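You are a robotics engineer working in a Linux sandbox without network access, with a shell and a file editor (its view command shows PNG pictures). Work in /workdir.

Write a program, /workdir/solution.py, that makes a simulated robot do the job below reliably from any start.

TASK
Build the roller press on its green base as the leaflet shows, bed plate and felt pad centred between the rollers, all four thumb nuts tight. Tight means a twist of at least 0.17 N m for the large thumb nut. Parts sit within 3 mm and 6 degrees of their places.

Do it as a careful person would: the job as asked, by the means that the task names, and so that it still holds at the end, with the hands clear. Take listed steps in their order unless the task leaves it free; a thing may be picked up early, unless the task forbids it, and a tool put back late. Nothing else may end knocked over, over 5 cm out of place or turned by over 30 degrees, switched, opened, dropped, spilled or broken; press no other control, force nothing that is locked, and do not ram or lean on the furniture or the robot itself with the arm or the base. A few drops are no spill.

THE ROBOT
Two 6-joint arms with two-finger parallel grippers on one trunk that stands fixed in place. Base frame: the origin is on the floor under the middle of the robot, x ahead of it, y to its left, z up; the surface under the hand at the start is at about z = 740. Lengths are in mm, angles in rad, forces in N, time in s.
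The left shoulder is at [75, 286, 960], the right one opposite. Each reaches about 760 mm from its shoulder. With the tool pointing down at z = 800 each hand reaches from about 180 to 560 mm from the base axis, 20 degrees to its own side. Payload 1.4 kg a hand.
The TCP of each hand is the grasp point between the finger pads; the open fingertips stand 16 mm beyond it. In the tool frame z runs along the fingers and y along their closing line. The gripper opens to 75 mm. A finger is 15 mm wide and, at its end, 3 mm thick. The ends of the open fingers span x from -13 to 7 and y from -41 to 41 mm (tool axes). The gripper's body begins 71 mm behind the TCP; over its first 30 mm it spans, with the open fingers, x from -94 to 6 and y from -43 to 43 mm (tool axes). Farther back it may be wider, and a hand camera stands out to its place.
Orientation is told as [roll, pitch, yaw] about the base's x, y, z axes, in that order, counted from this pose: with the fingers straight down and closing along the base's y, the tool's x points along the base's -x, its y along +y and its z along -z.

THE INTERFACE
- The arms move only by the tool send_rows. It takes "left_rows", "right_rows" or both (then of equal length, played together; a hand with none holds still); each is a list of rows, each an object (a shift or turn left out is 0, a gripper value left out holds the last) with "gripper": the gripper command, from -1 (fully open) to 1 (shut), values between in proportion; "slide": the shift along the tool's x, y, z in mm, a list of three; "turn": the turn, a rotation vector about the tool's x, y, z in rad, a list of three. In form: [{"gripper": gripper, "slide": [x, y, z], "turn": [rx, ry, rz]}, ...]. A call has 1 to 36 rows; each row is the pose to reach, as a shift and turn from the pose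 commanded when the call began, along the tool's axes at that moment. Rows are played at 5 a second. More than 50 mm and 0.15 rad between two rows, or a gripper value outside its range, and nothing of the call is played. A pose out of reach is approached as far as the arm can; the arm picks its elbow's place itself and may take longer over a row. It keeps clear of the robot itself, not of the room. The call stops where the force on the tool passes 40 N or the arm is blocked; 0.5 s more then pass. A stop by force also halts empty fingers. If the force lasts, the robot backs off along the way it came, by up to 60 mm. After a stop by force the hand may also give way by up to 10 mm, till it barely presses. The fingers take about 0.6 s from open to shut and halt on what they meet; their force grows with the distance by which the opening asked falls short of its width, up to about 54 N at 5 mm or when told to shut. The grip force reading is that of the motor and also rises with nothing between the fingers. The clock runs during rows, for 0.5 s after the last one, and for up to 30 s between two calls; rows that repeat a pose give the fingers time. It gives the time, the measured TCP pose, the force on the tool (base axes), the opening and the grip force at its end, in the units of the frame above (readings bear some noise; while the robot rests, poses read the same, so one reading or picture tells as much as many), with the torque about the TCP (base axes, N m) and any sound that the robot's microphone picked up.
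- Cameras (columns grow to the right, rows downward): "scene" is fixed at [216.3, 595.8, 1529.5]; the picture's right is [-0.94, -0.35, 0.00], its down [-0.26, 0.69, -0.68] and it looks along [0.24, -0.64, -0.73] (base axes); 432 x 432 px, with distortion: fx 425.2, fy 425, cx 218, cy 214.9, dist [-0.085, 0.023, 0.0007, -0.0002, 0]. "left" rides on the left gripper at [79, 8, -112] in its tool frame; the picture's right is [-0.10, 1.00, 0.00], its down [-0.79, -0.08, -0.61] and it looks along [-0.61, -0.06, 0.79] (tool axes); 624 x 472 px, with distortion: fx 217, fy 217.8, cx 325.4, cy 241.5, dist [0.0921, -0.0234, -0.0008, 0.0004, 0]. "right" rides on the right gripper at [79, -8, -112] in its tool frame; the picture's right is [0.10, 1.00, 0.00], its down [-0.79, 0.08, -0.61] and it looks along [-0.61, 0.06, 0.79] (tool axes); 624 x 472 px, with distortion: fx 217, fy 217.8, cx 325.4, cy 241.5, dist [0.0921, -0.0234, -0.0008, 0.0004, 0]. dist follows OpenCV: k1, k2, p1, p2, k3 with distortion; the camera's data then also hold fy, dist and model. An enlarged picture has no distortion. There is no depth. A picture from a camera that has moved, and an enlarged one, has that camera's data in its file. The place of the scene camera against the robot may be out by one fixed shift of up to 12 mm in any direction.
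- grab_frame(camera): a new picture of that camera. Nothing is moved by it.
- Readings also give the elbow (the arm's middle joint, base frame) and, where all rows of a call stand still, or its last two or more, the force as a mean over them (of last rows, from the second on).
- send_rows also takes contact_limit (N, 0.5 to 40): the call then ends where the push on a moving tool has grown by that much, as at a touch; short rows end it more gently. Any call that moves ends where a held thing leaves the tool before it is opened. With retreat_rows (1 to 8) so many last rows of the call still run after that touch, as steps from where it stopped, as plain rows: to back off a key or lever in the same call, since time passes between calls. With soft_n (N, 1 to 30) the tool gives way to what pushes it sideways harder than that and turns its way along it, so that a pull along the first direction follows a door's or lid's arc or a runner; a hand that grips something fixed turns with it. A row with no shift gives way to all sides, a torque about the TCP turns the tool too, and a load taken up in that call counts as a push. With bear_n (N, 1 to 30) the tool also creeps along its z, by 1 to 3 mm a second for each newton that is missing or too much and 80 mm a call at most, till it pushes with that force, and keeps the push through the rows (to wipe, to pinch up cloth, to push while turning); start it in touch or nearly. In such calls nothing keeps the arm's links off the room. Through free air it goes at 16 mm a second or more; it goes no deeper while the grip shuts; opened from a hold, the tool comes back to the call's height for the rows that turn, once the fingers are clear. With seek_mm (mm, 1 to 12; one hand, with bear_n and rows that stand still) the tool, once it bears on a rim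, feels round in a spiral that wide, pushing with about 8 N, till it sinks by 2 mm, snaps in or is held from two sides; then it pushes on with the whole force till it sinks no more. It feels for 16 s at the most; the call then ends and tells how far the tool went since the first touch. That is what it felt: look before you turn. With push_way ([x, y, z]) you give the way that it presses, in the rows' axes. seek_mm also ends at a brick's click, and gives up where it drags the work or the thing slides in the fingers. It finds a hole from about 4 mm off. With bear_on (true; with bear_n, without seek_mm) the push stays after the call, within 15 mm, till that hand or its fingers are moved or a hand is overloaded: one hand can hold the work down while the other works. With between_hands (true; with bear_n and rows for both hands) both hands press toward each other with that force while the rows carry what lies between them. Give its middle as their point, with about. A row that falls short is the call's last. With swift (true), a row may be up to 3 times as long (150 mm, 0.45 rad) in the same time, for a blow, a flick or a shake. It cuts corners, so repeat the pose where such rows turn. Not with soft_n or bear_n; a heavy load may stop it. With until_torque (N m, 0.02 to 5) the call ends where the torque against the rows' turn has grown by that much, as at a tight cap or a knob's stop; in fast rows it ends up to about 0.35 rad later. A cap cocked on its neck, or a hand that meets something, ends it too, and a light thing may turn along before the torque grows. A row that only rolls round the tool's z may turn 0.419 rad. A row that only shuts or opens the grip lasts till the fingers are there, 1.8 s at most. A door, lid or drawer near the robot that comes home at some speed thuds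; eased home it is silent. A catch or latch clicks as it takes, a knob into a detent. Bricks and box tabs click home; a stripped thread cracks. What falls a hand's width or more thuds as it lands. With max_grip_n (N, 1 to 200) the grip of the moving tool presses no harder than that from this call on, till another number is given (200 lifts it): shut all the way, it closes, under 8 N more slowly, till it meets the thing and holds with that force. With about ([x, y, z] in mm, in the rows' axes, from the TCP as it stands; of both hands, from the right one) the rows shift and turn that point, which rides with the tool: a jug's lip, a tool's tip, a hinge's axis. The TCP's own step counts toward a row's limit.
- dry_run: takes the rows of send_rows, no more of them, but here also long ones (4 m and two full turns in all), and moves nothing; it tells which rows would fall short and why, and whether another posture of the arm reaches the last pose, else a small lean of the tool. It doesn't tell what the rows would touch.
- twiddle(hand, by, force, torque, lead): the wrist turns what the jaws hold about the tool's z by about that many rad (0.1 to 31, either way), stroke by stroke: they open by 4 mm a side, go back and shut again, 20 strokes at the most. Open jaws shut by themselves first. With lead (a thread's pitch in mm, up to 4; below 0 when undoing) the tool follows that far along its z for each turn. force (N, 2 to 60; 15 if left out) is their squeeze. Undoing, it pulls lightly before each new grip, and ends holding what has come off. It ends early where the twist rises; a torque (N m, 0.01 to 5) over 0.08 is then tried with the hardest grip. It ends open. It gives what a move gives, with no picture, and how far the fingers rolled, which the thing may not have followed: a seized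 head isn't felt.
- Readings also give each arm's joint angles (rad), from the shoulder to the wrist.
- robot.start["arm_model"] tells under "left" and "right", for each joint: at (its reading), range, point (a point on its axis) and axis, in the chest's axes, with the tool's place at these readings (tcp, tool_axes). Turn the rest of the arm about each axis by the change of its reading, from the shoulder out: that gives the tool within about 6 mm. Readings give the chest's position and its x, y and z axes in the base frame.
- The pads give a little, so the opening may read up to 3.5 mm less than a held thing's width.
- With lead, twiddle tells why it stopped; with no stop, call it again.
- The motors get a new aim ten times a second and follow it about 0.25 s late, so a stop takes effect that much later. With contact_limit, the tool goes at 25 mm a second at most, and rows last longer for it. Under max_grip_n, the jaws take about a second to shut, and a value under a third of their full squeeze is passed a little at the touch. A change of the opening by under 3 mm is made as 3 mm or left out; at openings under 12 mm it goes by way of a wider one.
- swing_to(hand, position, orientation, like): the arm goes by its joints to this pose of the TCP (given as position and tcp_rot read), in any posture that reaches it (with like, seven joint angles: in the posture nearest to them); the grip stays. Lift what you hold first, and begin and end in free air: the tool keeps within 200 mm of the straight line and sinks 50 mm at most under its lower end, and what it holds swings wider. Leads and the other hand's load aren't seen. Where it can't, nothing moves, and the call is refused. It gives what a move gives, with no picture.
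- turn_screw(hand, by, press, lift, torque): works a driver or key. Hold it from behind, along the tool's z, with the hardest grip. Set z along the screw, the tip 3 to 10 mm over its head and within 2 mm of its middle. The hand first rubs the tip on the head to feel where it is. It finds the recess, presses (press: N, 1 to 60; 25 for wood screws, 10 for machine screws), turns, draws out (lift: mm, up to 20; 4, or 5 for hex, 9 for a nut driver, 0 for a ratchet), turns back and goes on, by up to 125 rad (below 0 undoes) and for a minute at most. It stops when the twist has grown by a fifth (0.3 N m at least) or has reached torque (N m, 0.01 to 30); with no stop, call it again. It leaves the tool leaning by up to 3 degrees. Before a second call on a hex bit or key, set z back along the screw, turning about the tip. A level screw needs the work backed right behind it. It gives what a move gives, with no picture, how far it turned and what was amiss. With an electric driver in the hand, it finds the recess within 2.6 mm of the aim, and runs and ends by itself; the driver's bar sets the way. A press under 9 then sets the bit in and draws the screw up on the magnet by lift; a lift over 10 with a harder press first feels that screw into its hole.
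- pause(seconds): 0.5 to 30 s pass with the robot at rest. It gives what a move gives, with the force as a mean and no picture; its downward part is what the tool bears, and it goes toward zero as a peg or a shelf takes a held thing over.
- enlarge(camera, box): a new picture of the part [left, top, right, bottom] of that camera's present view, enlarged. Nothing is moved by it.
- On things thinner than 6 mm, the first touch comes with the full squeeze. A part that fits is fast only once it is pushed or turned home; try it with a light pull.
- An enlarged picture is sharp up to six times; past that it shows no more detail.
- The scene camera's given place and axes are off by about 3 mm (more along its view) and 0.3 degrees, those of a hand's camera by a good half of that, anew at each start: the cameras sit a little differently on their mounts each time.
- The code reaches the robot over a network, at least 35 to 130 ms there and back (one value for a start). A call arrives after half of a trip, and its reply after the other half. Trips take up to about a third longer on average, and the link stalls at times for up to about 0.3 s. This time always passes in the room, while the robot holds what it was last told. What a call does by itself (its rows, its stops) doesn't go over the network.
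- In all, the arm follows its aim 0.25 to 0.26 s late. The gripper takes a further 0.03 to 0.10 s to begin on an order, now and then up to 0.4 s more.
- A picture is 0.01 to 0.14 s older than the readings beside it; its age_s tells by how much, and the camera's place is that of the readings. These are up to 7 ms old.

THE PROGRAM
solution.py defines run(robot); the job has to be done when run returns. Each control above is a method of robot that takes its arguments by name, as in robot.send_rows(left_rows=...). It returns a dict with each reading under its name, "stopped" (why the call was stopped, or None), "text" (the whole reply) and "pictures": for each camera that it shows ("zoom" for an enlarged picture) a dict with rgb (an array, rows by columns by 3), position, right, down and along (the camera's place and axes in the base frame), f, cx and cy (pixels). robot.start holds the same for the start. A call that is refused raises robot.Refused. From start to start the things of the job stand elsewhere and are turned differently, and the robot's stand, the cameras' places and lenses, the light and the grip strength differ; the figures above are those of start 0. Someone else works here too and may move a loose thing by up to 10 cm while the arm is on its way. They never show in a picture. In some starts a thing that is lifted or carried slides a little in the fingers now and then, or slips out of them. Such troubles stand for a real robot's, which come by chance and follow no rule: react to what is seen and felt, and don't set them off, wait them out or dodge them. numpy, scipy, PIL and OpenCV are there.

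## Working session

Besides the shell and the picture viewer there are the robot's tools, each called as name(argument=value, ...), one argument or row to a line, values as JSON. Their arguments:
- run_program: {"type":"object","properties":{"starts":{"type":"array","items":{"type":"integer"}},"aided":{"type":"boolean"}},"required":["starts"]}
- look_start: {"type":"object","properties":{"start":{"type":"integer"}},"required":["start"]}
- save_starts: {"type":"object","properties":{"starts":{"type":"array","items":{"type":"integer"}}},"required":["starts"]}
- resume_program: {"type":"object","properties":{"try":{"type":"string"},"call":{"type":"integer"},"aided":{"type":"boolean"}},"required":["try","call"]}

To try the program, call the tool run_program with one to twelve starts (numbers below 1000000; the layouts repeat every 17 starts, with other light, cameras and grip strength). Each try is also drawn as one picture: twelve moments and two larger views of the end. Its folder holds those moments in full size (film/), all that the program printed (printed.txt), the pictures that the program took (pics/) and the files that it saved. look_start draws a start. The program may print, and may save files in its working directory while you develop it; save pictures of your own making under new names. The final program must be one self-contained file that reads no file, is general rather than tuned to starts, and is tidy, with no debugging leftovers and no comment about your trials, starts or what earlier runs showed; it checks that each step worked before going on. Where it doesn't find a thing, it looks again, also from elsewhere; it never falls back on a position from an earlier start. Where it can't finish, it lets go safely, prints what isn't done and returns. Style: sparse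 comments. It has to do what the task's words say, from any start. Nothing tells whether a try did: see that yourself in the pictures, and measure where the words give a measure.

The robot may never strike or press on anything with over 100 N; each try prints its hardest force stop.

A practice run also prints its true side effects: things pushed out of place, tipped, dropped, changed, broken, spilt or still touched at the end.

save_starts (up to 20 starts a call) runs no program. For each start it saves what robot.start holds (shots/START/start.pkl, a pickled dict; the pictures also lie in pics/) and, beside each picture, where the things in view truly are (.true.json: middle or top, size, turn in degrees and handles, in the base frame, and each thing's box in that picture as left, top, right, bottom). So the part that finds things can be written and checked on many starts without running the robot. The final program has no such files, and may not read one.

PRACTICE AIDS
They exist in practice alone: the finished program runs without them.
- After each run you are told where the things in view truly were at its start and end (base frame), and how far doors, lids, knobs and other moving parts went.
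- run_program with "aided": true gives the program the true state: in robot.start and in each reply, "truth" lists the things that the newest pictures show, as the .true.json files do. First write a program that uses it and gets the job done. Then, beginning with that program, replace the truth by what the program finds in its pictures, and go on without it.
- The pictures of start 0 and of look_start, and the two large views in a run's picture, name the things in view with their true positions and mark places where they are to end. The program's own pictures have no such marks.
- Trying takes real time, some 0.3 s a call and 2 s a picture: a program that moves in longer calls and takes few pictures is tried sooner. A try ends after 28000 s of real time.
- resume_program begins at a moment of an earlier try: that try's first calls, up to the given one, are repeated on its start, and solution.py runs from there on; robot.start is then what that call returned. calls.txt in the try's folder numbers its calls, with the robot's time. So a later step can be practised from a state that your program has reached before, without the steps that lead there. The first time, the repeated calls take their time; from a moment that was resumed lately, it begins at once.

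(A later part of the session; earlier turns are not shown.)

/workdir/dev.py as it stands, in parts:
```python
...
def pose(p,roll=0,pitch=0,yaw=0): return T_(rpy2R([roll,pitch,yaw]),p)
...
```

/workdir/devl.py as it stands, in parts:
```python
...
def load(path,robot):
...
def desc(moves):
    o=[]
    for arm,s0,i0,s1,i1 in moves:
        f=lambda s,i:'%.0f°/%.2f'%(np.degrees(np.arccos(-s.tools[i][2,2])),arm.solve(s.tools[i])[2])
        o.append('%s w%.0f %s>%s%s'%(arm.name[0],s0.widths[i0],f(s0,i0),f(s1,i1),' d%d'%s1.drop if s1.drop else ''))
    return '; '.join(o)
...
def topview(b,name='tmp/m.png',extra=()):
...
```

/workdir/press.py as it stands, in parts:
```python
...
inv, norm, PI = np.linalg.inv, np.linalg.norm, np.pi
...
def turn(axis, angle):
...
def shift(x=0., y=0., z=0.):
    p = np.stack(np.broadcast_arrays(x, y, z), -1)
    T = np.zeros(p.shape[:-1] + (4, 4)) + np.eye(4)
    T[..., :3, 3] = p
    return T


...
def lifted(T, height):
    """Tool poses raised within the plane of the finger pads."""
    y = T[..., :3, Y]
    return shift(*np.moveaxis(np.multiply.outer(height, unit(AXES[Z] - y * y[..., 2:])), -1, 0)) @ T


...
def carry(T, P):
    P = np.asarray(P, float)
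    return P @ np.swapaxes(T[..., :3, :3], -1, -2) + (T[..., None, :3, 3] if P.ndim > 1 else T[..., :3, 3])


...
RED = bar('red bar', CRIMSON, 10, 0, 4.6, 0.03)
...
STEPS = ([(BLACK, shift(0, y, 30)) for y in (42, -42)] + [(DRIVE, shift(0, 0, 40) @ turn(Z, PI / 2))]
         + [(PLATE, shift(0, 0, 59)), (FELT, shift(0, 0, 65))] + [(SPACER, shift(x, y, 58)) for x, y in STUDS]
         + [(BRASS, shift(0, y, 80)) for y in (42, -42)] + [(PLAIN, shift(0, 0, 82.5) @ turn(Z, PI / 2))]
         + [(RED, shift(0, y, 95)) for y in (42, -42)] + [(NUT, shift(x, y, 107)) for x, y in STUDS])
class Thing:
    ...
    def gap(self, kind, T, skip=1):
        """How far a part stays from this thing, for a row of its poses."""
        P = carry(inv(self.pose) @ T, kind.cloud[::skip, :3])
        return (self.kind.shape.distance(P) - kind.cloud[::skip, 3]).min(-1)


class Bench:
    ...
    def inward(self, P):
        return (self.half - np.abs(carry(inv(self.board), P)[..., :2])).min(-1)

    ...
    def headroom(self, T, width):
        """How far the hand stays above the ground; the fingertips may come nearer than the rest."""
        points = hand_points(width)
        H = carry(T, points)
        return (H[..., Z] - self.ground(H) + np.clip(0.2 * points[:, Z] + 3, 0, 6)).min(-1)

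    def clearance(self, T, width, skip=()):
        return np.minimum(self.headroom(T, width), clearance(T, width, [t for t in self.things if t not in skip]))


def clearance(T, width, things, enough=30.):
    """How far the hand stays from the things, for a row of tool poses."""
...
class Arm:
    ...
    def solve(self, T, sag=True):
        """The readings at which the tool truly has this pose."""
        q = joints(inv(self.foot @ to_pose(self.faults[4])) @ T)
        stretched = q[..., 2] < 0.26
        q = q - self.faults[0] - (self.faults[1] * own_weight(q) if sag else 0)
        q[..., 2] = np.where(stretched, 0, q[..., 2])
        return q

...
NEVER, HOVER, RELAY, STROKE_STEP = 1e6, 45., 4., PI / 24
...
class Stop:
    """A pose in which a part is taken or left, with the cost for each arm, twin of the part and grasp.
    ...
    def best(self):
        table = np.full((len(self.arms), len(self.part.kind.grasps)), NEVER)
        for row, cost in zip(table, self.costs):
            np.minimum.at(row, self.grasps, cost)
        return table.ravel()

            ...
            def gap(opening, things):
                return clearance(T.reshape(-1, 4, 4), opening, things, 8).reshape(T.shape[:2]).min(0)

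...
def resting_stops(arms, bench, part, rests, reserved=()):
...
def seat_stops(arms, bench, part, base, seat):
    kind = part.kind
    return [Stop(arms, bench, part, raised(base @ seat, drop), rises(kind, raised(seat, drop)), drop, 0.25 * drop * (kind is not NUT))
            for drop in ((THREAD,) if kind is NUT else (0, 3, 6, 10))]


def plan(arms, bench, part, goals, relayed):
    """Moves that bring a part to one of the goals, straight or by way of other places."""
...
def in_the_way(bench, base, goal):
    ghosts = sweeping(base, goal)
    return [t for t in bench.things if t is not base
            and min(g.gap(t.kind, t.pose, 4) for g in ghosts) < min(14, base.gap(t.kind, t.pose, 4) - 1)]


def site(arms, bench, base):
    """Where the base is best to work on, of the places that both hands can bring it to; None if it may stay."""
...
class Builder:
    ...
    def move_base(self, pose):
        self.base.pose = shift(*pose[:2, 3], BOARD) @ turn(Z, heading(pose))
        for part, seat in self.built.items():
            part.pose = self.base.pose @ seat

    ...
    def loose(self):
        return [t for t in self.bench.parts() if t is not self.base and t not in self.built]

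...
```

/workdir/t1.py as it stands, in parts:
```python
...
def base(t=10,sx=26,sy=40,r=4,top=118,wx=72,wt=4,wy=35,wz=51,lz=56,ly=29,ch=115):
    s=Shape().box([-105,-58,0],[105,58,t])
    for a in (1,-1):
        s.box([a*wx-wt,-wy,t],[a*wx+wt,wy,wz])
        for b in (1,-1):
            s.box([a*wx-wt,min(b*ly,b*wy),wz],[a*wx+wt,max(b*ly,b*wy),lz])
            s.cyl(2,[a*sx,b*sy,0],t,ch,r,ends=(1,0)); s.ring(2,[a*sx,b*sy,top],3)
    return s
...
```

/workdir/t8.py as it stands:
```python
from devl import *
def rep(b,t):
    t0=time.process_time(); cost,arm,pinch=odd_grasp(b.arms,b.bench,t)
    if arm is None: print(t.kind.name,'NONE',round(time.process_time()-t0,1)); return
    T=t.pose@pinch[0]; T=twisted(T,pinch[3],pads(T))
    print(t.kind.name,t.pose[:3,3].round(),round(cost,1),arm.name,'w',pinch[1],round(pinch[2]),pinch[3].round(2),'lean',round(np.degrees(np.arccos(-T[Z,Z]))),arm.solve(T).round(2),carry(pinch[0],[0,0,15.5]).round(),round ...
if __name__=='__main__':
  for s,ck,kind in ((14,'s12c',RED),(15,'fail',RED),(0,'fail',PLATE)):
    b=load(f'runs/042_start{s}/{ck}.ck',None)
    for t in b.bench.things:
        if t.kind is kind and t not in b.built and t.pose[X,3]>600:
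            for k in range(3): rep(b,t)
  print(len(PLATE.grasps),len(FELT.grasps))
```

View /workdir/tmp/m.png

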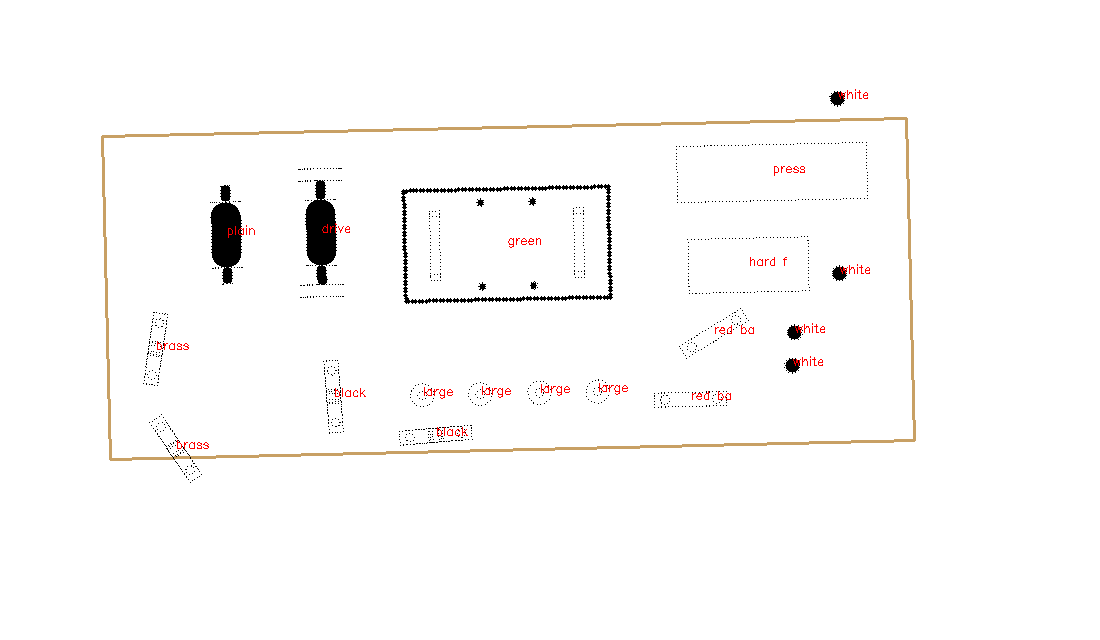

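```bash
cd /workdir; cat > t10.py <<'E'
from devl import *
import sys
from t8 import rep
for s in (0,2):
  b=load(f'runs/043_start{s}/p.ck',None)
  goal=site(b.arms,b.bench,b.base); print('site',goal[:3,3], [t.kind.name for t in in_the_way(b.bench,b.base,goal)])
  for t in in_the_way(b.bench,b.base,goal): b.bench.things.remove(t)
  b.move_base(goal)
  flip = turn(Z, PI * (b.base.pose[X, Y] < 0))
  for kind,seat in STEPS[:3]:
    t=[t for t in b.loose() if t.kind is kind][0]; b.built[t]=flip@seat; t.pose=b.base.pose@flip@seat
  for kind,seat in STEPS[3:5]:
    t=[t for t in b.loose() if t.kind is kind][0]
    for rel in (False,True):
        t0=time.process_time()
        g=seat_stops(b.arms,b.bench,t,b.base.pose,flip@seat)
        c,m=plan(b.arms,b.bench,t,g,rel); print(s,kind.name,t.pose[:3,3].round(),rel,round(c,1),desc(m),round(time.process_time()-t0,1))
    st=Stop(b.arms,b.bench,t,t.pose,skews=(0,-.15,.15,-.26,.26)); print(' start',np.sort(st.costs.min(0))[:5], 'rest stops',len(resting_stops(b.arms,b.bench,t,kind.rests[:1])), 'seat',[np.sort(x.costs.min(0))[:2] for x in g])
    rep(b,t)
    b.built[t]=flip@seat; t.pose=b.base.pose@flip@seat
E
python t10.py; ./lq 043_start0 1 200 | tail -60
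```

```text
site [424.504  57.046 749.   ] ['large thumb nut', 'large thumb nut', 'large thumb nut']
0 press bed plate [ 624. -266.  759.] False 1000000.0  0.0
0 press bed plate [ 624. -266.  759.] True 1000000.0  0.6
 start [7.459 7.53  7.691 7.694 7.833] rest stops 0 seat [array([0.356, 0.366]), array([1.105, 1.116]), array([1.855, 1.866]), array([2.855, 2.866])]
press bed plate [ 624. -266.  759.] 9.8 right w 56.0 73 [-0.01 -0.08 -0.2 ] lean 32 [-0.16  1.36  0.66  1.01 -0.58  1.61] [23. -0. -1.] 0.3
0 hard felt pad [ 532. -243.  757.] False 9.9 r w54 30°/1.16>30°/1.49 d10 2.2
0 hard felt pad [ 532. -243.  757.] True 9.9 r w54 30°/1.16>30°/1.49 d10 2.4
 start [0.058 0.059 0.059 0.06  0.063] rest stops 9 seat [array([0.361, 0.368]), array([1.111, 1.118]), array([1.861, 1.868]), array([2.86 , 2.867])]
hard felt pad [ 532. -243.  757.] 1.3 right w 54.0 65 [0. 0. 0.] lean 4 [0.05 0.99 1.21 0.96 0.05 1.61] [ 7. -0. -6.] 0.3
site [415.906  67.912 749.   ] ['black saddle', 'large thumb nut', 'large thumb nut', 'large thumb nut', 'large thumb nut']
 plan 1000000.0 [624.2 -266.3 759.1] 
 fetch white spacer 2.59 right (np.float64(15.0), np.float64(26.0), ([0., 0., 0])) 43.79
 TROUBLE the press bed plate lay awkwardly
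STEP step press bed plate 272.9
 plan 1000000.0 [624.7 -267.5 758.6] 
 fetch press bed plate 10.38 right (np.float64(56.0), np.float64(73.00401616891493), ([-0.005, -0.065, -0.2])) 30.72
 TROUBLE the press bed plate lay awkwardly
STEP step press bed plate 311.2
NOW [([401., -359., 753])] [([396.0, -363.0, 753.0], -132.0, 0)]
STEP step hard felt pad 316.4
 plan 1000000.0 [531.6 -243.1 757.3] 
 fetch red bar 1.16 right (np.float64(14.0), np.float64(25.0), ([0., 0., 0])) 3.77
 TROUBLE the hard felt pad lay awkwardly
STEP step hard felt pad 348.5
 plan 1000000.0 [531.5 -243.8 757.4] 
 fetch red bar 0.94 right (np.float64(14.0), np.float64(25.0), ([0., 0., 0])) 9.08
 TROUBLE the hard felt pad lay awkwardly
STEP step hard felt pad 381.6
 plan 1000000.0 [531.6 -242.6 757.7] 
 fetch red bar 0.91 right (np.float64(14.0), np.float64(25.0), ([-0 , -0.003, 0])) 0.59
 TROUBLE the hard felt pad lay awkwardly
STEP step hard felt pad 417.0
 plan 1000000.0 [531.6 -243.5 757.3] 
 fetch red bar 1.03 right (np.float64(14.0), np.float64(25.0), ([-0.001, 0.002, 0])) 18.89
 TROUBLE the hard felt pad lay awkwardly
STEP step hard felt pad 449.4
 plan 1000000.0 [531.5 -242.7 757.6] 
 fetch red bar 0.93 right (np.float64(14.0), np.float64(25.0), ([0., 0., 0])) 4.8
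 TROUBLE the hard felt pad lay awkwardly
GAVE UP the hard felt pad lay awkwardly
NOW [([532., -243., 758])] [([528.0, -250.0, 759.0], -90.0, 0)]
STEP step press bed plate 486.0
 plan 1000000.0 [401.1 -358.6 753] 
 fetch white spacer 0.88 right (np.float64(15.0), np.float64(26.0), ([0., 0., 0])) 3.63
 TROUBLE the press bed plate lay awkwardly
STEP step press bed plate 508.7
 plan 1000000.0 [399.8 -358.7 750.2] 
 fetch white spacer 0.83 right (np.float64(15.0), np.float64(26.0), ([0., 0., 0])) 5.03
 TROUBLE the press bed plate lay awkwardly
STEP step press bed plate 536.2
 plan 1000000.0 [399.5 -360.6 748.4] 
 fetch press bed plate 3.98 right (np.float64(56.0), np.float64(67.0), ([0.004, 0.005, 0])) 37.84
 TROUBLE the press bed plate lay awkwardly
STEP step press bed plate 568.6
 plan 1000000.0 [414.7 -344.1 753] 
 TROUBLE the press bed plate lay awkwardly
STEP step press bed plate 577.1
 plan 1000000.0 [417 -344.4 748.2] 
 fetch white spacer 0.79 right (np.float64(15.0), np.float64(26.0), ([0., 0., 0])) 4.39
 TROUBLE the press bed plate lay awkwardly
GAVE UP the press bed plate lay awkwardly
NOW [([417., -345., 748])] [([412.0, -350.0, 753.0], -104.0, 0)]
STEP step hard felt pad 616.4
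 plan 1000000.0 [532.1 -243.4 758] 
 fetch red bar 0.99 right (np.float64(14.0), np.float64(25.0), ([0., 0., 0])) 0.19
 TROUBLE the red bar is not where it was
STEP step hard felt pad 624.9
 plan 2.28 [531.3 -243.3 757.2] r w54/75 1°/1.21>0°/1.42 @[505 -195 751]
NOW [([504., -194., 751])] [([502.0, -203.0, 758.0], 123.0, 7)]
USED 96 s 311 MBTraceback (most recent call last):
  File "/workdir/t10.py", line 11, in <module>
    t=[t for t in b.loose() if t.kind is kind][0]; b.built[t]=flip@seat; t.pose=b.base.pose@flip@seat
      ~~~~~~~~~~~~~~~~~~~~~~~~~~~~~~~~~~~~~~~~^^^
IndexError: list index out of range
```

```bash
cd /workdir; cat > t10.py <<'E'
from devl import *
import sys
from t8 import rep
def stage(path,n=3):
  b=load(path,None)
  goal=site(b.arms,b.bench,b.base)
  if goal is not None:
    for t in in_the_way(b.bench,b.base,goal): t.pose=shift(0,1000,0)@t.pose
    b.move_base(goal)
  flip = turn(Z, PI * (b.base.pose[X, Y] < 0))
  for kind,seat in STEPS[:n]:
    t=[t for t in b.loose() if t.kind is kind][0]; b.built[t]=flip@seat; t.pose=b.base.pose@flip@seat
  return b,flip
if __name__=='__main__':
 for s in (0,2):
  b,flip=stage(f'runs/043_start{s}/p.ck')
  kind,seat=STEPS[3]
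  t=[t for t in b.loose() if t.kind is kind][0]
  st=Stop(b.arms,b.bench,t,t.pose,skews=(0,-.15,.15,-.26,.26))
  g=seat_stops(b.arms,b.bench,t,b.base.pose,flip@seat)
  for i in np.argsort(st.costs[1])[:400:20]:
    T=st.tools[i]; G=kind.grasps[st.grasps[i]]
    print(round(st.costs[1,i],1),st.skews[i],carry(G,[0,0,15.5]).round(),round(np.degrees(np.arccos(-T[Z,Z]))),b.arms[1].solve(T).round(2),'own',clearance(lifted(T[None],np.array([0,8,45])).reshape(-1,4,4),75,[t],8).min().round(1),'oth',clearance(lifted(T[None],np.array([0,8,45])).reshape(-1,4,4),75,[u for u in b.bench.things if u is not t],8).min().round(1),b.bench.headroom(T[None],75).round(1),[x.best().reshape(2,-1)[1,st.grasps[i]].round(1) for x in g][:1])
  print((st.costs[1]<NEVER).sum())
  for p,yaw in (((400,-300),-2.3),((400,-250),1.57),((400,-300),0),((450,-200),1.57)):
    t.pose=shift(*p,753)@turn(Z,yaw)
    b.bench.things=[u for u in b.bench.things if u is t or u.gap(kind,t.pose)>15]
    c,m=plan(b.arms,b.bench,t,seat_stops(b.arms,b.bench,t,b.base.pose,flip@seat),False); print(s,kind.name,t.pose[:3,3].round(),round(c,1),desc(m))
E
python t10.py
```

```text
7.5 -0.26 [-58.  -0.  -4.] 30 [-0.09  1.36  0.66  1.02 -0.55  1.76] own 0.9 oth 8.0 [8.5] [np.float64(1000000.0)]
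8.8 -0.26 [-42.  -0.   1.] 30 [-0.12  1.37  0.61  1.08 -0.55  1.72] own 3.1 oth 8.0 [12.8] [np.float64(1000000.0)]
10.9 -0.26 [15. -0. -1.] 50 [-0.14  1.35  0.6   1.04 -0.89 -1.38] own 5.8 oth 8.0 [9.] [np.float64(3.5)]
1000000.0 0.0 [56. -0.  0.] 10 [-0.2   1.49  0.    1.45 -0.2   1.36] own 8.0 oth 8.0 [14.4] [np.float64(1000000.0)]
1000000.0 0.0 [27. -0. -3.] 20 [ 0.26  1.52  0.    1.47  0.31 -1.3 ] own 8.0 oth 8.0 [10.5] [np.float64(1000000.0)]
1000000.0 0.0 [-13.  -0.   1.] 40 [ 0.27  1.6   0.    1.53  0.64 -1.23] own 8.0 oth 5.7 [4.2] [np.float64(1000000.0)]
1000000.0 0.0 [-7. -0.  1.] 30 [-0.18  1.55  0.    1.45 -0.55  1.35] own 8.0 oth 8.0 [12.7] [np.float64(1000000.0)]
1000000.0 0.0 [42. -0.  0.] 10 [-0.17  1.49  0.    1.44 -0.2   1.39] own 8.0 oth 8.0 [14.4] [np.float64(1000000.0)]
1000000.0 0.0 [46. -0. -7.] 20 [-0.23  1.53  0.    1.45 -0.37  1.32] own 8.0 oth 8.0 [5.9] [np.float64(1000000.0)]
1000000.0 0.0 [-1. -0. -2.] 40 [ 0.29  1.6   0.    1.54  0.64 -1.21] own 8.0 oth 7.8 [1.7] [np.float64(1000000.0)]
1000000.0 0.0 [ 7. -0.  0.] 20 [-0.16  1.52  0.    1.44 -0.38  1.39] own 8.0 oth 8.0 [13.5] [np.float64(1000000.0)]
1000000.0 0.0 [ 6. -0. -3.] 20 [ 0.22  1.52  0.    1.46  0.31 -1.34] own 8.0 oth 8.0 [10.4] [np.float64(1000000.0)]
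1000000.0 0.0 [56. -0. -8.] 1 [-0.14  1.48  0.    1.42 -0.03  1.42] own 8.0 oth 8.0 [7.5] [np.float64(1000000.0)]
1000000.0 0.0 [27. -0. -5.] 10 [-0.15  1.5   0.    1.43 -0.2   1.41] own 8.0 oth 8.0 [9.5] [np.float64(1000000.0)]
1000000.0 0.0 [-3. -0. -7.] 20 [-0.14  1.53  0.    1.42 -0.38  1.41] own 8.0 oth 8.0 [6.] [np.float64(1000000.0)]
1000000.0 0.0 [-32.  -0.  -6.] 30 [-0.14  1.57  0.    1.41 -0.55  1.4 ] own 8.0 oth 6.5 [5.8] [np.float64(1000000.0)]
1000000.0 0.0 [20. -0. -8.] 10 [ 0.2   1.5   0.    1.43  0.14 -1.38] own 8.0 oth 8.0 [6.7] [np.float64(1000000.0)]
1000000.0 0.0 [49. -0.  1.] 30 [ 0.34  1.56  0.    1.54  0.46 -1.2 ] own 8.0 oth 8.0 [12.8] [np.float64(1000000.0)]
1000000.0 0.0 [-15.  -0.  -3.] 20 [-0.12  1.52  0.    1.42 -0.38  1.43] own 8.0 oth 8.0 [10.4] [np.float64(1000000.0)]
1000000.1 0.0 [-17.  -0.  -7.] 20 [-0.12  1.53  0.    1.41 -0.38  1.43] own 8.0 oth 8.0 [6.] [np.float64(1000000.0)]
54
0 press bed plate [ 400. -300.  753.] 10.0 r w56 50°/2.50>50°/1.79
0 press bed plate [ 400. -250.  753.] 10.9 r w56 40°/1.93>40°/1.66
0 press bed plate [ 400. -300.  753.] 10.7 r w56 30°/2.67>30°/1.53 d6
0 press bed plate [ 450. -200.  753.] 10.6 r w56 40°/1.75>40°/1.66
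7.4 -0.26 [44. -0. -2.] 50 [ 0.03  1.28  0.77  0.8  -0.82 -1.15] own 5.6 oth 8.0 [9.4] [np.float64(3.5)]
8.2 -0.26 [18. -0. -4.] 50 [-0.02  1.3   0.72  0.88 -0.83 -1.22] own 5.2 oth 8.0 [7.5] [np.float64(3.5)]
8.7 -0.26 [-35.  -0.   1.] 30 [-0.02  1.37  0.61  1.05 -0.5   1.83] own 3.0 oth 8.0 [13.9] [np.float64(1000000.0)]
9.9 -0.26 [ 8. -0.  1.] 40 [-0.14  1.45  0.54  1.08 -0.68  1.71] own -0.7 oth 8.0 [5.5] [np.float64(1000000.0)]
11.9 -0.26 [-19.  -0.  -2.] 50 [-0.09  1.37  0.57  1.04 -0.85 -1.32] own 5.6 oth 8.0 [10.3] [np.float64(3.5)]
1000000.0 0.0 [32. -0. -7.] 20 [-0.1   1.53  0.    1.44 -0.34  1.45] own 8.0 oth 8.0 [7.2] [np.float64(1000000.0)]
1000000.0 0.0 [25. -0. -7.] 20 [-0.09  1.53  0.    1.43 -0.34  1.46] own 8.0 oth 8.0 [7.2] [np.float64(1000000.0)]
1000000.0 0.0 [48. -0. -8.] 10 [ 0.34  1.51  0.    1.48  0.17 -1.24] own 8.0 oth 8.0 [7.8] [np.float64(1000000.0)]
1000000.0 0.0 [-9. -0. -3.] 40 [-0.11  1.61  0.    1.42 -0.69  1.41] own 8.0 oth 8.0 [1.6] [np.float64(1000000.0)]
1000000.0 0.0 [41. -0. -3.] 10 [ 0.33  1.5   0.    1.49  0.17 -1.25] own 8.0 oth 8.0 [12.4] [np.float64(1000000.0)]
1000000.0 0.0 [48. -0. -3.] 20 [ 0.38  1.53  0.    1.54  0.33 -1.18] own 8.0 oth 8.0 [11.6] [np.float64(1000000.0)]
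1000000.0 0.0 [-16.  -0.  -4.] 30 [-0.06  1.56  0.    1.41 -0.52  1.49] own 8.0 oth 8.0 [9.6] [np.float64(1000000.0)]
1000000.0 0.0 [54. -0. -4.] 20 [-0.14  1.53  0.    1.45 -0.34  1.41] own 8.0 oth 8.0 [10.1] [np.float64(1000000.0)]
1000000.0 0.0 [-22.  -0.  -2.] 30 [ 0.31  1.56  0.    1.54  0.5  -1.22] own 8.0 oth 8.0 [11.1] [np.float64(1000000.0)]
1000000.0 0.0 [ 8. -0.  1.] 40 [ 0.39  1.6   0.    1.64  0.64 -1.09] own 8.0 oth 8.0 [5.2] [np.float64(1000000.0)]
1000000.0 0.0 [-1. -0. -3.] 20 [-0.04  1.52  0.    1.42 -0.34  1.51] own 8.0 oth 8.0 [11.6] [np.float64(1000000.0)]
1000000.0 0.0 [15. -0.  1.] 40 [-0.15  1.6   0.    1.46 -0.68  1.36] own 8.0 oth 8.0 [5.5] [np.float64(1000000.0)]
1000000.0 0.0 [-35.  -0.   1.] 30 [ 0.29  1.56  0.    1.54  0.51 -1.25] own 8.0 oth 8.0 [13.9] [np.float64(1000000.0)]
1000000.0 0.0 [-37.  -0.  -4.] 30 [ 0.29  1.56  0.    1.53  0.51 -1.25] own 8.0 oth 8.0 [9.6] [np.float64(1000000.0)]
1000000.0 0.0 [-14.  -0.   0.] 20 [ 0.29  1.52  0.    1.51  0.34 -1.28] own 8.0 oth 8.0 [14.7] [np.float64(1000000.0)]
86
2 press bed plate [ 400. -300.  753.] 7.5 r w56 40°/2.45>40°/1.68
2 press bed plate [ 400. -250.  753.] 10.9 r w56 40°/1.93>40°/1.67
2 press bed plate [ 400. -300.  753.] 12.3 r w56 30°/2.67>30°/1.53 d6
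2 press bed plate [ 450. -200.  753.] 10.0 r w56 50°/1.71>50°/1.79
```

View /workdir/start0/pics/000_scene.png

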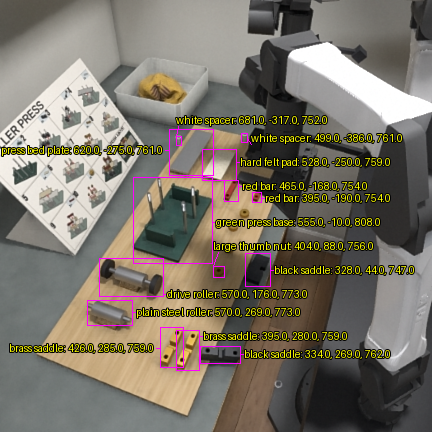

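```bash
cd /workdir; ./lq 043_start2 3 220 | tail -50; ./lq 043_start15 3 220 | tail -40
```

```text
GAVE UP the press bed plate lay awkwardly
NOW [([428., 333., 762])] [([360.0, 182.0, 753.0], -137.0, 0)]
STEP step hard felt pad 499.1
 plan 1000000.0 [507.2 -180.9 751] 
  swing left False [-1.2 -4.2 -10.8 11.2 -5.6 2.7]
  swing right False [0.6 0.1 1.9 2 0.1 0.6]
   refit 0.9 0.71 [0.7 -0.5 4.6] [-0.002 0.011 0.049]
 TROUBLE the hard felt pad lay awkwardly
STEP step hard felt pad 507.9
 plan 1000000.0 [507.9 -181.4 755.6] 
  swing right False [0.6 0.4 1.4 3.4 -0.2 0.9]
   refit 0.93 0.73 [-0 -0.3 0.6] [0.011 0.011 0.002]
 fetch red bar 1.17 right (np.float64(14.0), np.float64(25.0), ([0., 0., 0])) 9.11
   refit 0.98 0.96 [0.5 1.4 -0.9] [-0.002 -0.003 -0.009]
   gripped 13.0 54.6 [-1.4 0.3 -1.2] [0.002 -0.003 -0.005]
   held 0.94 [-0.013 0.141 -0.11] [-0.006 -0.002 -0.004] 13.0
 TROUBLE the hard felt pad lay awkwardly
STEP step hard felt pad 537.0
 plan 1000000.0 [507.9 -181.7 756.2] 
  swing right False [0.9 1.8 2.7 3.8 0.1 2.8]
   refit 0.93 0.76 [-0.3 1.1 0.6] [0.005 0.013 -0.001]
 fetch hard felt pad 3.98 right (np.float64(54.0), np.float64(65.0), ([-0.001, 0.002, 0])) 8.12
   refit 0.92 0.73 [0 -0.9 -0.5] [-0.053 0.02 0]
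   gripped 53.6 6.1 [1.7 -0.4 -1.1] [0.006 -0.007 -0.004]
   held 0.82 [-0.093 0.239 0.183] [-0.004 0.008 -0.013] 53.6
  STOPPED stopped in row 2 (right hand): the held thing left the tool; the comma [-0.1 0.7 1.9 0.7 -0.1 1] []
 TROUBLE the hard felt pad slipped out of the fingers
STEP step hard felt pad 574.2
  swing right False [-3.4 -4.7 0.2 4.6 -1.1 -0.7]
 plan 1000000.0 [378.5 -246.4 750.2] 
   refit 0.58 0.41 [-0.6 0 0.3] [0.001 0.002 -0.001]
 fetch white spacer 0.75 right (np.float64(15.0), np.float64(26.0), ([0., 0., 0])) 7.04
   refit 0.93 0.86 [-1.6 0.1 0.1] [0 0 -0]
   gripped 13.6 54.7 [-0.8 0.3 -1.9] [-0 -0.004 -0.001]
   held 1.0 [-0.187 -0.089 -0.061] [-0 0.001 0] 13.6
 TROUBLE the hard felt pad lay awkwardly
STEP step hard felt pad 620.7
 plan 1000000.0 [377.9 -246.3 750.5] 
  swing right False [0.8 0.4 4.9 0.7 -1.5 -1.9]
   refit 0.7 0.49 [1.4 -0.1 -2.3] [0.003 0.002 -0.002]
 fetch white spacer 0.79 right (np.float64(15.0), np.float64(26.0), ([0., 0., 0])) 12.33
   refit 0.97 0.95 [-1.8 1 0.2] [0.001 0 0.041]
   gripped 13.9 55.0 [-0.7 -0.1 0] [-0.004 -0.004 0.002]
   held 0.97 [-0.294 -0.182 0.111] [0.006 -0.003 -0] 13.9
 TROUBLE the hard felt pad lay awkwardly
GAVE UP the hard felt pad lay awkwardly
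NOW [([379., -246., 748])] [([371.0, -250.0, 766.0], -66.0, 20)]
  swing left False [0 0 2 2 0 0]
  swing right False [0 1 1.1 6 0 1.7]
USED 129 s 311 MB
   refit 0.86 0.62 [0.9 -2.5 -6] [-0.022 0.008 -0.007]
 TROUBLE the red bar lay awkwardly
STEP step red bar 255.8
 plan 1000000.0 [626.8 61.6 743.8] 
  swing left False [-0.6 -2.8 5.2 1.7 -0.3 -0.5]
   refit 0.91 0.76 [-0.5 1.2 4.3] [-0.003 -0.06 0.034]
 TROUBLE the red bar lay awkwardly
STEP step red bar 264.4
 plan 1000000.0 [626.3 62.9 748.1] 
  swing left False [-0.2 3.8 -12.4 7.9 -0.5 -1.2]
   refit 0.94 0.84 [-0.1 -0.1 0.8] [0.029 0.084 -0.049]
 fetch red bar 8.76 right (np.float64(14.0), np.float64(55.8058641646201), ([0 , 0 , -0.8])) 49.91
  swing right False [0 0 2 2 0 0]
   refit 0.9 0.88 [0.7 4.5 0.4] [0.002 -0.03 0.03]
   gripped 0.0 39.5 [-3.7 -0.8 -0.5] [0.001 -0.007 0]
 TROUBLE the fingers missed the red bar
STEP step red bar 292.0
  swing right False [1.5 -2.9 5.4 3.8 0.8 0.3]
  swing left False [-1.4 -0 2.4 1.6 -0.1 -0.4]
 plan 1000000.0 [662.4 72.1 744.1] 
   refit 0.77 0.63 [0.6 -0.9 -0] [0.008 0.001 -0.002]
 drag left [12.2 139.5 0] [662.8 78.5 764.5] 40.11 [-0.3 1.2 1.1 0.1 0.2 -1.8]
   refit 0.89 0.81 [0.3 0.3 -0.5] [0.003 -0.009 0.004]
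   pressed [-2.7 0.4 -0.5] [0.5, 0.0, 4.1]
   dragged [-9.3 -6.2 -9.8] [-7.7, -0.7, 2.7]
 TROUBLE the red bar lay awkwardly
STEP step red bar 340.2
  swing left False [1.2 1 0.3 1.3 -2.8 0.5]
  swing right False [0.3 -0.2 2.2 2.1 -0.5 -1.7]
 plan 1000000.0 [665.1 94.3 744.8] 
   refit 0.92 0.85 [-0.8 -1 -0.9] [-0.004 -0.001 -0.001]
 fetch red bar 15.82 left (np.float64(14.0), np.float64(74.28920543925061), ([0.051, 0.024, -1])) 40.33
   refit 0.87 0.76 [2.5 1.2 -1] [-0.01 -0.005 0.005]
   gripped 0.0 39.1 [-3.3 -0.8 -2.8] [0.017 -0.007 -0.005]
 TROUBLE the fingers missed the red bar
GAVE UP the fingers missed the red bar
NOW [([348., -146., 753])] [([350.0, -151.0, 754.0], 119.0, 0), ([686.0, 88.0, 745.0], 56.0, 0)]
  swing left False [0.7 -8.6 26.1 -12.3 0.8 -0.9]
  swing right False [0.9 -0.1 2.1 2 0.3 0.9]
USED 91 s 310 MB
```

```bash
cd /workdir; python t10.py >/dev/null; cat > t11.py <<'E'
from devl import *
b=load('runs/043_start15/p.ck',None)
topview(b)
t=[t for t in b.loose() if t.kind is RED and t.pose[X,3]>600][0]
print(t.pose.round(2), b.bench.inward(carry(t.pose,RED.corners)).round(), carry(t.pose,RED.corners)[:,Z].round())
for P in (t.pose, shift(662,72,745)@turn(Z,np.radians(62)), shift(686,88,745)@turn(Z,np.radians(56))):
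    t.pose=P
    st=Stop(b.arms,b.bench,t,t.pose)
    print('---')
    w=np.flatnonzero(st.widths>60)
    for a in (0,1):
      for i in w[np.argsort(st.costs[a,w])[:5]]:
        T=st.tools[i]; G=RED.grasps[st.grasps[i]]
        print(a,round(st.costs[a,i],1),carry(G,[0,0,15.5]).round(),round(np.degrees(np.arccos(-T[Z,Z]))),b.arms[a].solve(T).round(2),'own',clearance(lifted(T[None],np.array([0,8,45])).reshape(-1,4,4),75,[t],8).min().round(1),b.bench.headroom(T[None],75).round(1),RED.risks[st.grasps[i]].round(1))
print(sorted(set(RED.widths)), (RED.widths>60).sum())
for G in RED.grasps[RED.widths>60]: print(carry(G,[0,0,15.5]).round(1),G[:3,Z].round(2),end=';')
E
python t11.py; grep -n "def lifted" -A6 src/a_geometry.py
```

```text
[[  0.26  -0.91   0.33 625.84]
 [  0.96   0.28   0.01  64.15]
 [ -0.1    0.31   0.95 749.72]
 [  0.     0.     0.     1.  ]] [ -4.  -7.   9.   6. -24. -27. -11. -14.] [746. 756. 751. 760. 739. 749. 744. 753.]
---
0 1.3 [-0.  1. -1.] 42 [-0.4   1.06  1.23  0.07  0.   -0.15] own 1.5 [7.] 4.2
0 1.3 [-0. -1.  1.] 42 [-0.4   1.06  1.23  0.07  0.   -0.15] own 1.5 [7.] 4.2
0 2.1 [-0. -2.  1.] 42 [-0.4   1.07  1.22  0.08  0.   -0.15] own 1.5 [4.8] 3.7
0 2.1 [-0.  2. -1.] 42 [-0.4   1.07  1.22  0.08  0.   -0.15] own 1.5 [4.8] 3.7
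0 3.6 [-0. -1.  1.] 32 [-0.39  1.22  0.82  0.5   0.03 -0.14] own 1.5 [7.7] 4.1
1 1000000.0 [-0.  1.  1.] 32 [ 0.74  1.58  0.    1.08  0.51 -2.24] own 1.5 [2.2] 4.0
1 1000000.0 [-0. -1. -1.] 32 [ 0.74  1.58  0.    1.08  0.51 -2.24] own 1.5 [2.2] 4.0
1 1000000.0 [-0.  2.  1.] 32 [ 0.74  1.58  0.    1.08  0.51 -2.25] own 1.5 [-0.3] 3.6
1 1000000.0 [-0. -2. -1.] 32 [ 0.74  1.58  0.    1.08  0.51 -2.25] own 1.5 [-0.3] 3.6
1 1000000.0 [-0. -5. -4.] 32 [ 0.74  1.59  0.    1.07  0.51 -2.25] own 1.5 [-3.7] 3.4
---
0 3.7 [-0.  0. -0.] 40 [-0.36  1.27  0.81  0.33  0.1   0.12] own 1.5 [6.6] 3.9
0 3.7 [-0. -0.  0.] 40 [-0.36  1.27  0.81  0.33  0.1   0.12] own 1.5 [6.6] 3.9
0 4.9 [-0. -2.  3.] 40 [-0.36  1.28  0.79  0.34  0.1   0.12] own 1.5 [4.3] 3.5
0 4.9 [-0.  2. -3.] 40 [-0.36  1.28  0.79  0.34  0.1   0.12] own 1.5 [4.3] 3.5
0 1000000.0 [-0. -1. -1.] 30 [-0.4   1.59  0.    1.81 -0.04  0.1 ] own 1.5 [6.4] 3.7
1 1000000.0 [-0. -1. -1.] 30 [ 0.71  1.58  0.    1.12  0.48 -2.01] own 1.5 [2.3] 3.7
1 1000000.0 [-0.  1.  1.] 30 [ 0.71  1.58  0.    1.12  0.48 -2.01] own 1.5 [2.3] 3.7
1 1000000.0 [-0. -1. -1.] 30 [ 0.4   1.59  0.    1.67 -0.41  0.79] own 1.5 [6.4] 3.7
1 1000000.0 [-0.  1.  1.] 30 [ 0.4   1.59  0.    1.67 -0.41  0.79] own 1.5 [6.4] 3.7
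1 1000000.0 [-0.  2.  4.] 30 [ 0.4   1.59  0.    1.66 -0.41  0.79] own 1.5 [3.8] 3.5
---
0 1000000.0 [-0. -1. -1.] 30 [-0.28  1.25  0.96  0.4   0.17 -2.85] own 1.5 [6.4] 3.7
0 1000000.0 [-0.  1.  1.] 30 [-0.28  1.25  0.96  0.4   0.17 -2.85] own 1.5 [6.4] 3.7
0 1000000.0 [-0. -1. -1.] 30 [-0.38  1.59  0.    1.8  -0.1   0.21] own 1.5 [6.4] 3.7
0 1000000.0 [-0.  1.  1.] 30 [-0.38  1.59  0.    1.8  -0.1   0.21] own 1.5 [6.4] 3.7
0 1000000.0 [-0.  2.  4.] 30 [-0.38  1.59  0.    1.8  -0.1   0.21] own 1.5 [3.8] 3.5
1 1000000.0 [-0. -1. -1.] 30 [ 0.71  1.58  0.    1.18  0.5  -1.9 ] own 1.5 [6.4] 3.7
1 1000000.0 [-0.  1.  1.] 30 [ 0.71  1.58  0.    1.18  0.5  -1.9 ] own 1.5 [6.4] 3.7
1 1000000.0 [-0. -1. -1.] 30 [ 0.4   1.58  0.    1.63 -0.44  0.89] own 1.5 [6.4] 3.7
1 1000000.0 [-0.  1.  1.] 30 [ 0.4   1.58  0.    1.63 -0.44  0.89] own 1.5 [6.4] 3.7
1 1000000.0 [-0.  2.  4.] 30 [ 0.4   1.59  0.    1.62 -0.44  0.89] own 1.5 [3.8] 3.5
[np.float64(10.0), np.float64(14.0), np.float64(72.0)] 108
[-0. -0.  2.] [0. 0. 1.];[-0. -0.  5.] [0. 0. 1.];[-0. -0.  9.] [0. 0. 1.];[-0.   0.3  1.9] [0.   0.17 0.98];[-0.   0.9  4.8] [0.   0.17 0.98];[-0.   1.5  8.8] [0.   0.17 0.98];[-0.   0.6  1.6] [0.   0.34 0.94];[-0.   1.6  4.4] [0.   0.34 0.94];[-0.   3.   8.2] [0.   0.34 0.94];[-0.   0.6  1.1] [0.   0.5  0.87];[-0.   2.1  3.7] [0.   0.5  0.87];[-0.   4.1  7.1] [0.   0.5  0.87];[-0.   0.3  0.4] [0.   0.64 0.77];[-0.   2.2  2.7] [0.   0.64 0.77];[-0.   4.8  5.7] [0.   0.64 0.77];[-0.  -0.6 -0.5] [0.   0.77 0.64];[-0.   1.7  1.4] [0.   0.77 0.64];[-0.   4.8  4. ] [0.   0.77 0.64];[-0.  -0.9 -0.5] [0.   0.87 0.5 ];[-0.   1.7  1. ] [0.   0.87 0.5 ];[-0.   5.1  3. ] [0.   0.87 0.5 ];[-0.  -0.4 -0.2] [0.   0.94 0.34];[-0.   2.4  0.9] [0.   0.94 0.34];[-0.   6.2  2.2] [0.   0.94 0.34];[-0.  -0.1 -0.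 ] [0.   0.98 0.17];[-0.   2.8  0.5] [0.   0.98 0.17];[-0.   6.8  1.2] [0.   0.98 0.17];[-0.  0. -0.] [0. 1. 0.];[-0.  3. -0.] [0. 1. 0.];[-0.  7. -0.] [0. 1. 0.];[-0.  -0.1  0. ] [ 0.    0.98 -0.17];[-0.   2.8 -0.5] [ 0.    0.98 -0.17];[-0.   6.8 -1.2] [ 0.    0.98 -0.17];[-0.  -0.4  0.2] [ 0.    0.94 -0.34];[-0.   2.4 -0.9] [ 0.    0.94 -0.34];[-0.   6.2 -2.2] [ 0.    0.94 -0.34];[-0.  -0.9  0.5] [ 0.    0.87 -0.5 ];[-0.   1.7 -1. ] [ 0.    0.87 -0.5 ];[-0.   5.1 -3. ] [ 0.    0.87 -0.5 ];[-0.  -0.6  0.5] [ 0.    0.77 -0.64];[-0.   1.7 -1.4] [ 0.    0.77 -0.64];[-0.   4.8 -4. ] [ 0.    0.77 -0.64];[-0.   0.3 -0.4] [ 0.    0.64 -0.77];[-0.   2.2 -2.7] [ 0.    0.64 -0.77];[-0.   4.8 -5.7] [ 0.    0.64 -0.77];[-0.   0.6 -1.1] [ 0.    0.5  -0.87];[-0.   2.1 -3.7] [ 0.    0.5  -0.87];[-0.   4.1 -7.1] [ 0.    0.5  -0.87];[-0.   0.6 -1.6] [ 0.    0.34 -0.94];[-0.   1.6 -4.4] [ 0.    0.34 -0.94];[-0.   3.  -8.2] [ 0.    0.34 -0.94];[-0.   0.3 -1.9] [ 0.    0.17 -0.98];[-0.   0.9 -4.8] [ 0.    0.17 -0.98];[-0.   1.5 -8.8] [ 0.    0.17 -0.98];[-0. -0. -2.] [ 0.  0. -1.];[-0. -0. -5.] [ 0.  0. -1.];[-0. -0. -9.] [ 0.  0. -1.];[-0.  -0.3 -1.9] [-0.   -0.17 -0.98];[-0.  -0.9 -4.8] [-0.   -0.17 -0.98];[-0.  -1.5 -8.8] [-0.   -0.17 -0.98];[-0.  -0.6 -1.6] [-0.   -0.34 -0.94];[-0.  -1.6 -4.4] [-0.   -0.34 -0.94];[-0.  -3.  -8.2] [-0.   -0.34 -0.94];[-0.  -0.6 -1.1] [-0.   -0.5  -0.87];[-0.  -2.1 -3.7] [-0.   -0.5  -0.87];[-0.  -4.1 -7.1] [-0.   -0.5  -0.87];[-0.  -0.3 -0.4] [-0.   -0.64 -0.77];[-0.  -2.2 -2.7] [-0.   -0.64 -0.77];[-0.  -4.8 -5.7] [-0.   -0.64 -0.77];[-0.   0.6  0.5] [-0.   -0.77 -0.64];[-0.  -1.7 -1.4] [-0.   -0.77 -0.64];[-0.  -4.8 -4. ] [-0.   -0.77 -0.64];[-0.   0.9  0.5] [-0.   -0.87 -0.5 ];[-0.  -1.7 -1. ] [-0.   -0.87 -0.5 ];[-0.  -5.1 -3. ] [-0.   -0.87 -0.5 ];[-0.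   0.4  0.2] [-0.   -0.94 -0.34];[-0.  -2.4 -0.9] [-0.   -0.94 -0.34];[-0.  -6.2 -2.2] [-0.   -0.94 -0.34];[-0.   0.1  0. ] [-0.   -0.98 -0.17];[-0.  -2.8 -0.5] [-0.   -0.98 -0.17];[-0.  -6.8 -1.2] [-0.   -0.98 -0.17];[-0.  0. -0.] [-0. -1. -0.];[-0. -3. -0.] [-0. -1. -0.];[-0. -7. -0.] [-0. -1. -0.];[-0.   0.1 -0. ] [-0.   -0.98  0.17];[-0.  -2.8  0.5] [-0.   -0.98  0.17];[-0.  -6.8  1.2] [-0.   -0.98  0.17];[-0.   0.4 -0.2] [-0.   -0.94  0.34];[-0.  -2.4  0.9] [-0.   -0.94  0.34];[-0.  -6.2  2.2] [-0.   -0.94  0.34];[-0.   0.9 -0.5] [-0.   -0.87  0.5 ];[-0.  -1.7  1. ] [-0.   -0.87  0.5 ];[-0.  -5.1  3. ] [-0.   -0.87  0.5 ];[-0.   0.6 -0.5] [-0.   -0.77  0.64];[-0.  -1.7  1.4] [-0.   -0.77  0.64];[-0.  -4.8  4. ] [-0.   -0.77  0.64];[-0.  -0.3  0.4] [-0.   -0.64  0.77];[-0.  -2.2  2.7] [-0.   -0.64  0.77];[-0.  -4.8  5.7] [-0.   -0.64  0.77];[-0.  -0.6  1.1] [-0.   -0.5   0.87];[-0.  -2.1  3.7] [-0.   -0.5   0.87];[-0.  -4.1  7.1] [-0.   -0.5   0.87];[-0.  -0.6  1.6] [-0.   -0.34  0.94];[-0.  -1.6  4.4] [-0.   -0.34  0.94];[-0.  -3.   8.2] [-0.   -0.34  0.94];[-0.  -0.3  1.9] [-0.   -0.17  0.98];[-0.  -0.9  4.8] [-0.   -0.17  0.98];[-0.  -1.5  8.8] [-0.   -0.17  0.98];63:def lifted(T, height):
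64-    """Tool poses raised within the plane of the finger pads."""
65-    y = T[..., :3, Y]
66-    return shift(*np.moveaxis(np.multiply.outer(height, unit(AXES[Z] - y * y[..., 2:])), -1, 0)) @ T
67-
68-
69-def spun(T, angle, point=None):
```

View /workdir/tmp/m.png

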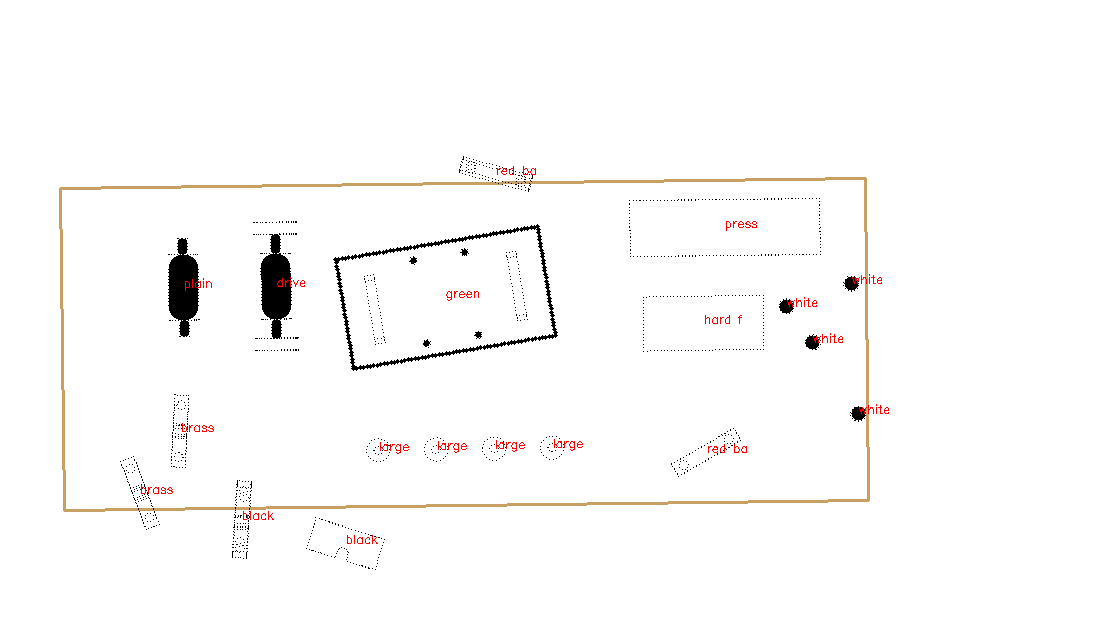

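```bash
cd /workdir; cat > t11.py <<'E'
from devl import *
from t10 import stage
from t8 import rep
for path,n in (('runs/043_start15/p.ck',0),('runs/043_start15/p.ck',12),('runs/042_start15/fail.ck',None)):
    if n is None: b=load(path,None); flip = turn(Z, PI * (b.base.pose[X, Y] < 0))
    elif n==0: b=load(path,None); flip = turn(Z, PI * (b.base.pose[X, Y] < 0))
    else: b,flip=stage(path,n)
    t=[t for t in b.loose() if t.kind is RED and t.pose[X,3]>600][0]
    print(b.base.pose[:3,3].round(),t.pose[:3,3].round(),t.pose[Z,:3].round(2))
    st=Stop(b.arms,b.bench,t,t.pose)
    w=np.flatnonzero(st.widths>60)
    others=[u for u in b.bench.things if u is not t]
    for i in w[np.argsort(st.costs[0,w])[:5:2]]:
        T=st.tools[i]; G=RED.grasps[st.grasps[i]]; P=lifted(T[None],np.array([0,8,45])).reshape(-1,4,4)
        print(round(st.costs[0,i],1),carry(G,[0,0,15.5]).round(),round(np.degrees(np.arccos(-T[Z,Z]))),b.arms[0].solve(T).round(2),'own',clearance(P,75,[t],8).min().round(1),'oth',clearance(P,75,others,8).min().round(1),b.bench.headroom(T[None],75).round(1),RED.risks[st.grasps[i]].round(1))
    c,m=plan(b.arms,b.bench,t,seat_stops(b.arms,b.bench,t,b.base.pose,flip@STEPS[12][1]),True); print(c,desc(m))
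    rep(b,t)
E
python t11.py
```

```text
[502. 114. 749.] [626.  64. 750.] [-0.1   0.31  0.95]
1.3 [-0.  1. -1.] 42 [-0.4   1.06  1.23  0.07  0.   -0.15] own 1.5 oth -9.3 [7.] 4.2
2.1 [-0. -2.  1.] 42 [-0.4   1.07  1.22  0.08  0.   -0.15] own 1.5 oth -9.8 [4.8] 3.7
3.6 [-0. -1.  1.] 32 [-0.39  1.22  0.82  0.5   0.03 -0.14] own 1.5 oth -9.8 [7.7] 4.1
1000000.0 
red bar [626.  64. 750.] 9.7 right w 14.0 44 [ 0.   0.  -0.6] lean 50 [ 0.43  1.3   0.82  0.21 -0.38  0.04] [-20.   0.   1.] 1.4
[452. 129. 749.] [626.  64. 750.] [-0.1   0.31  0.95]
1.3 [-0.  1. -1.] 42 [-0.4   1.06  1.23  0.07  0.   -0.15] own 1.5 oth -16.8 [7.] 4.2
2.1 [-0. -2.  1.] 42 [-0.4   1.07  1.22  0.08  0.   -0.15] own 1.5 oth -16.8 [4.8] 3.7
3.6 [-0. -1.  1.] 32 [-0.39  1.22  0.82  0.5   0.03 -0.14] own 1.5 oth -14.6 [7.7] 4.1
1000000.0 
red bar [626.  64. 750.] 10.9 right w 14.0 44 [ 0.   0.  -0.6] lean 50 [ 0.42  1.25  0.94  0.13 -0.39  0.04] [-30.   0.   2.] 1.5
[448. 126. 749.] [628.  66. 745.] [-0.07  0.29  0.95]
6.5 [-0. -1.  1.] 33 [-0.4   1.21  0.87  0.45  0.   -0.13] own 1.5 oth -18.2 [1.4] 4.1
1000000.0 [-0.  5.  4.] 33 [-0.42  1.04  1.46  0.02 -0.01  2.98] own 1.5 oth -28.7 [-7.8] 3.4
1000000.0 [-0. -2. -1.] 33 [-0.42  1.03  1.48  0.02 -0.01  2.98] own 1.5 oth -28.7 [-4.8] 3.6
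1000000.0 
red bar NONE 1.4
```

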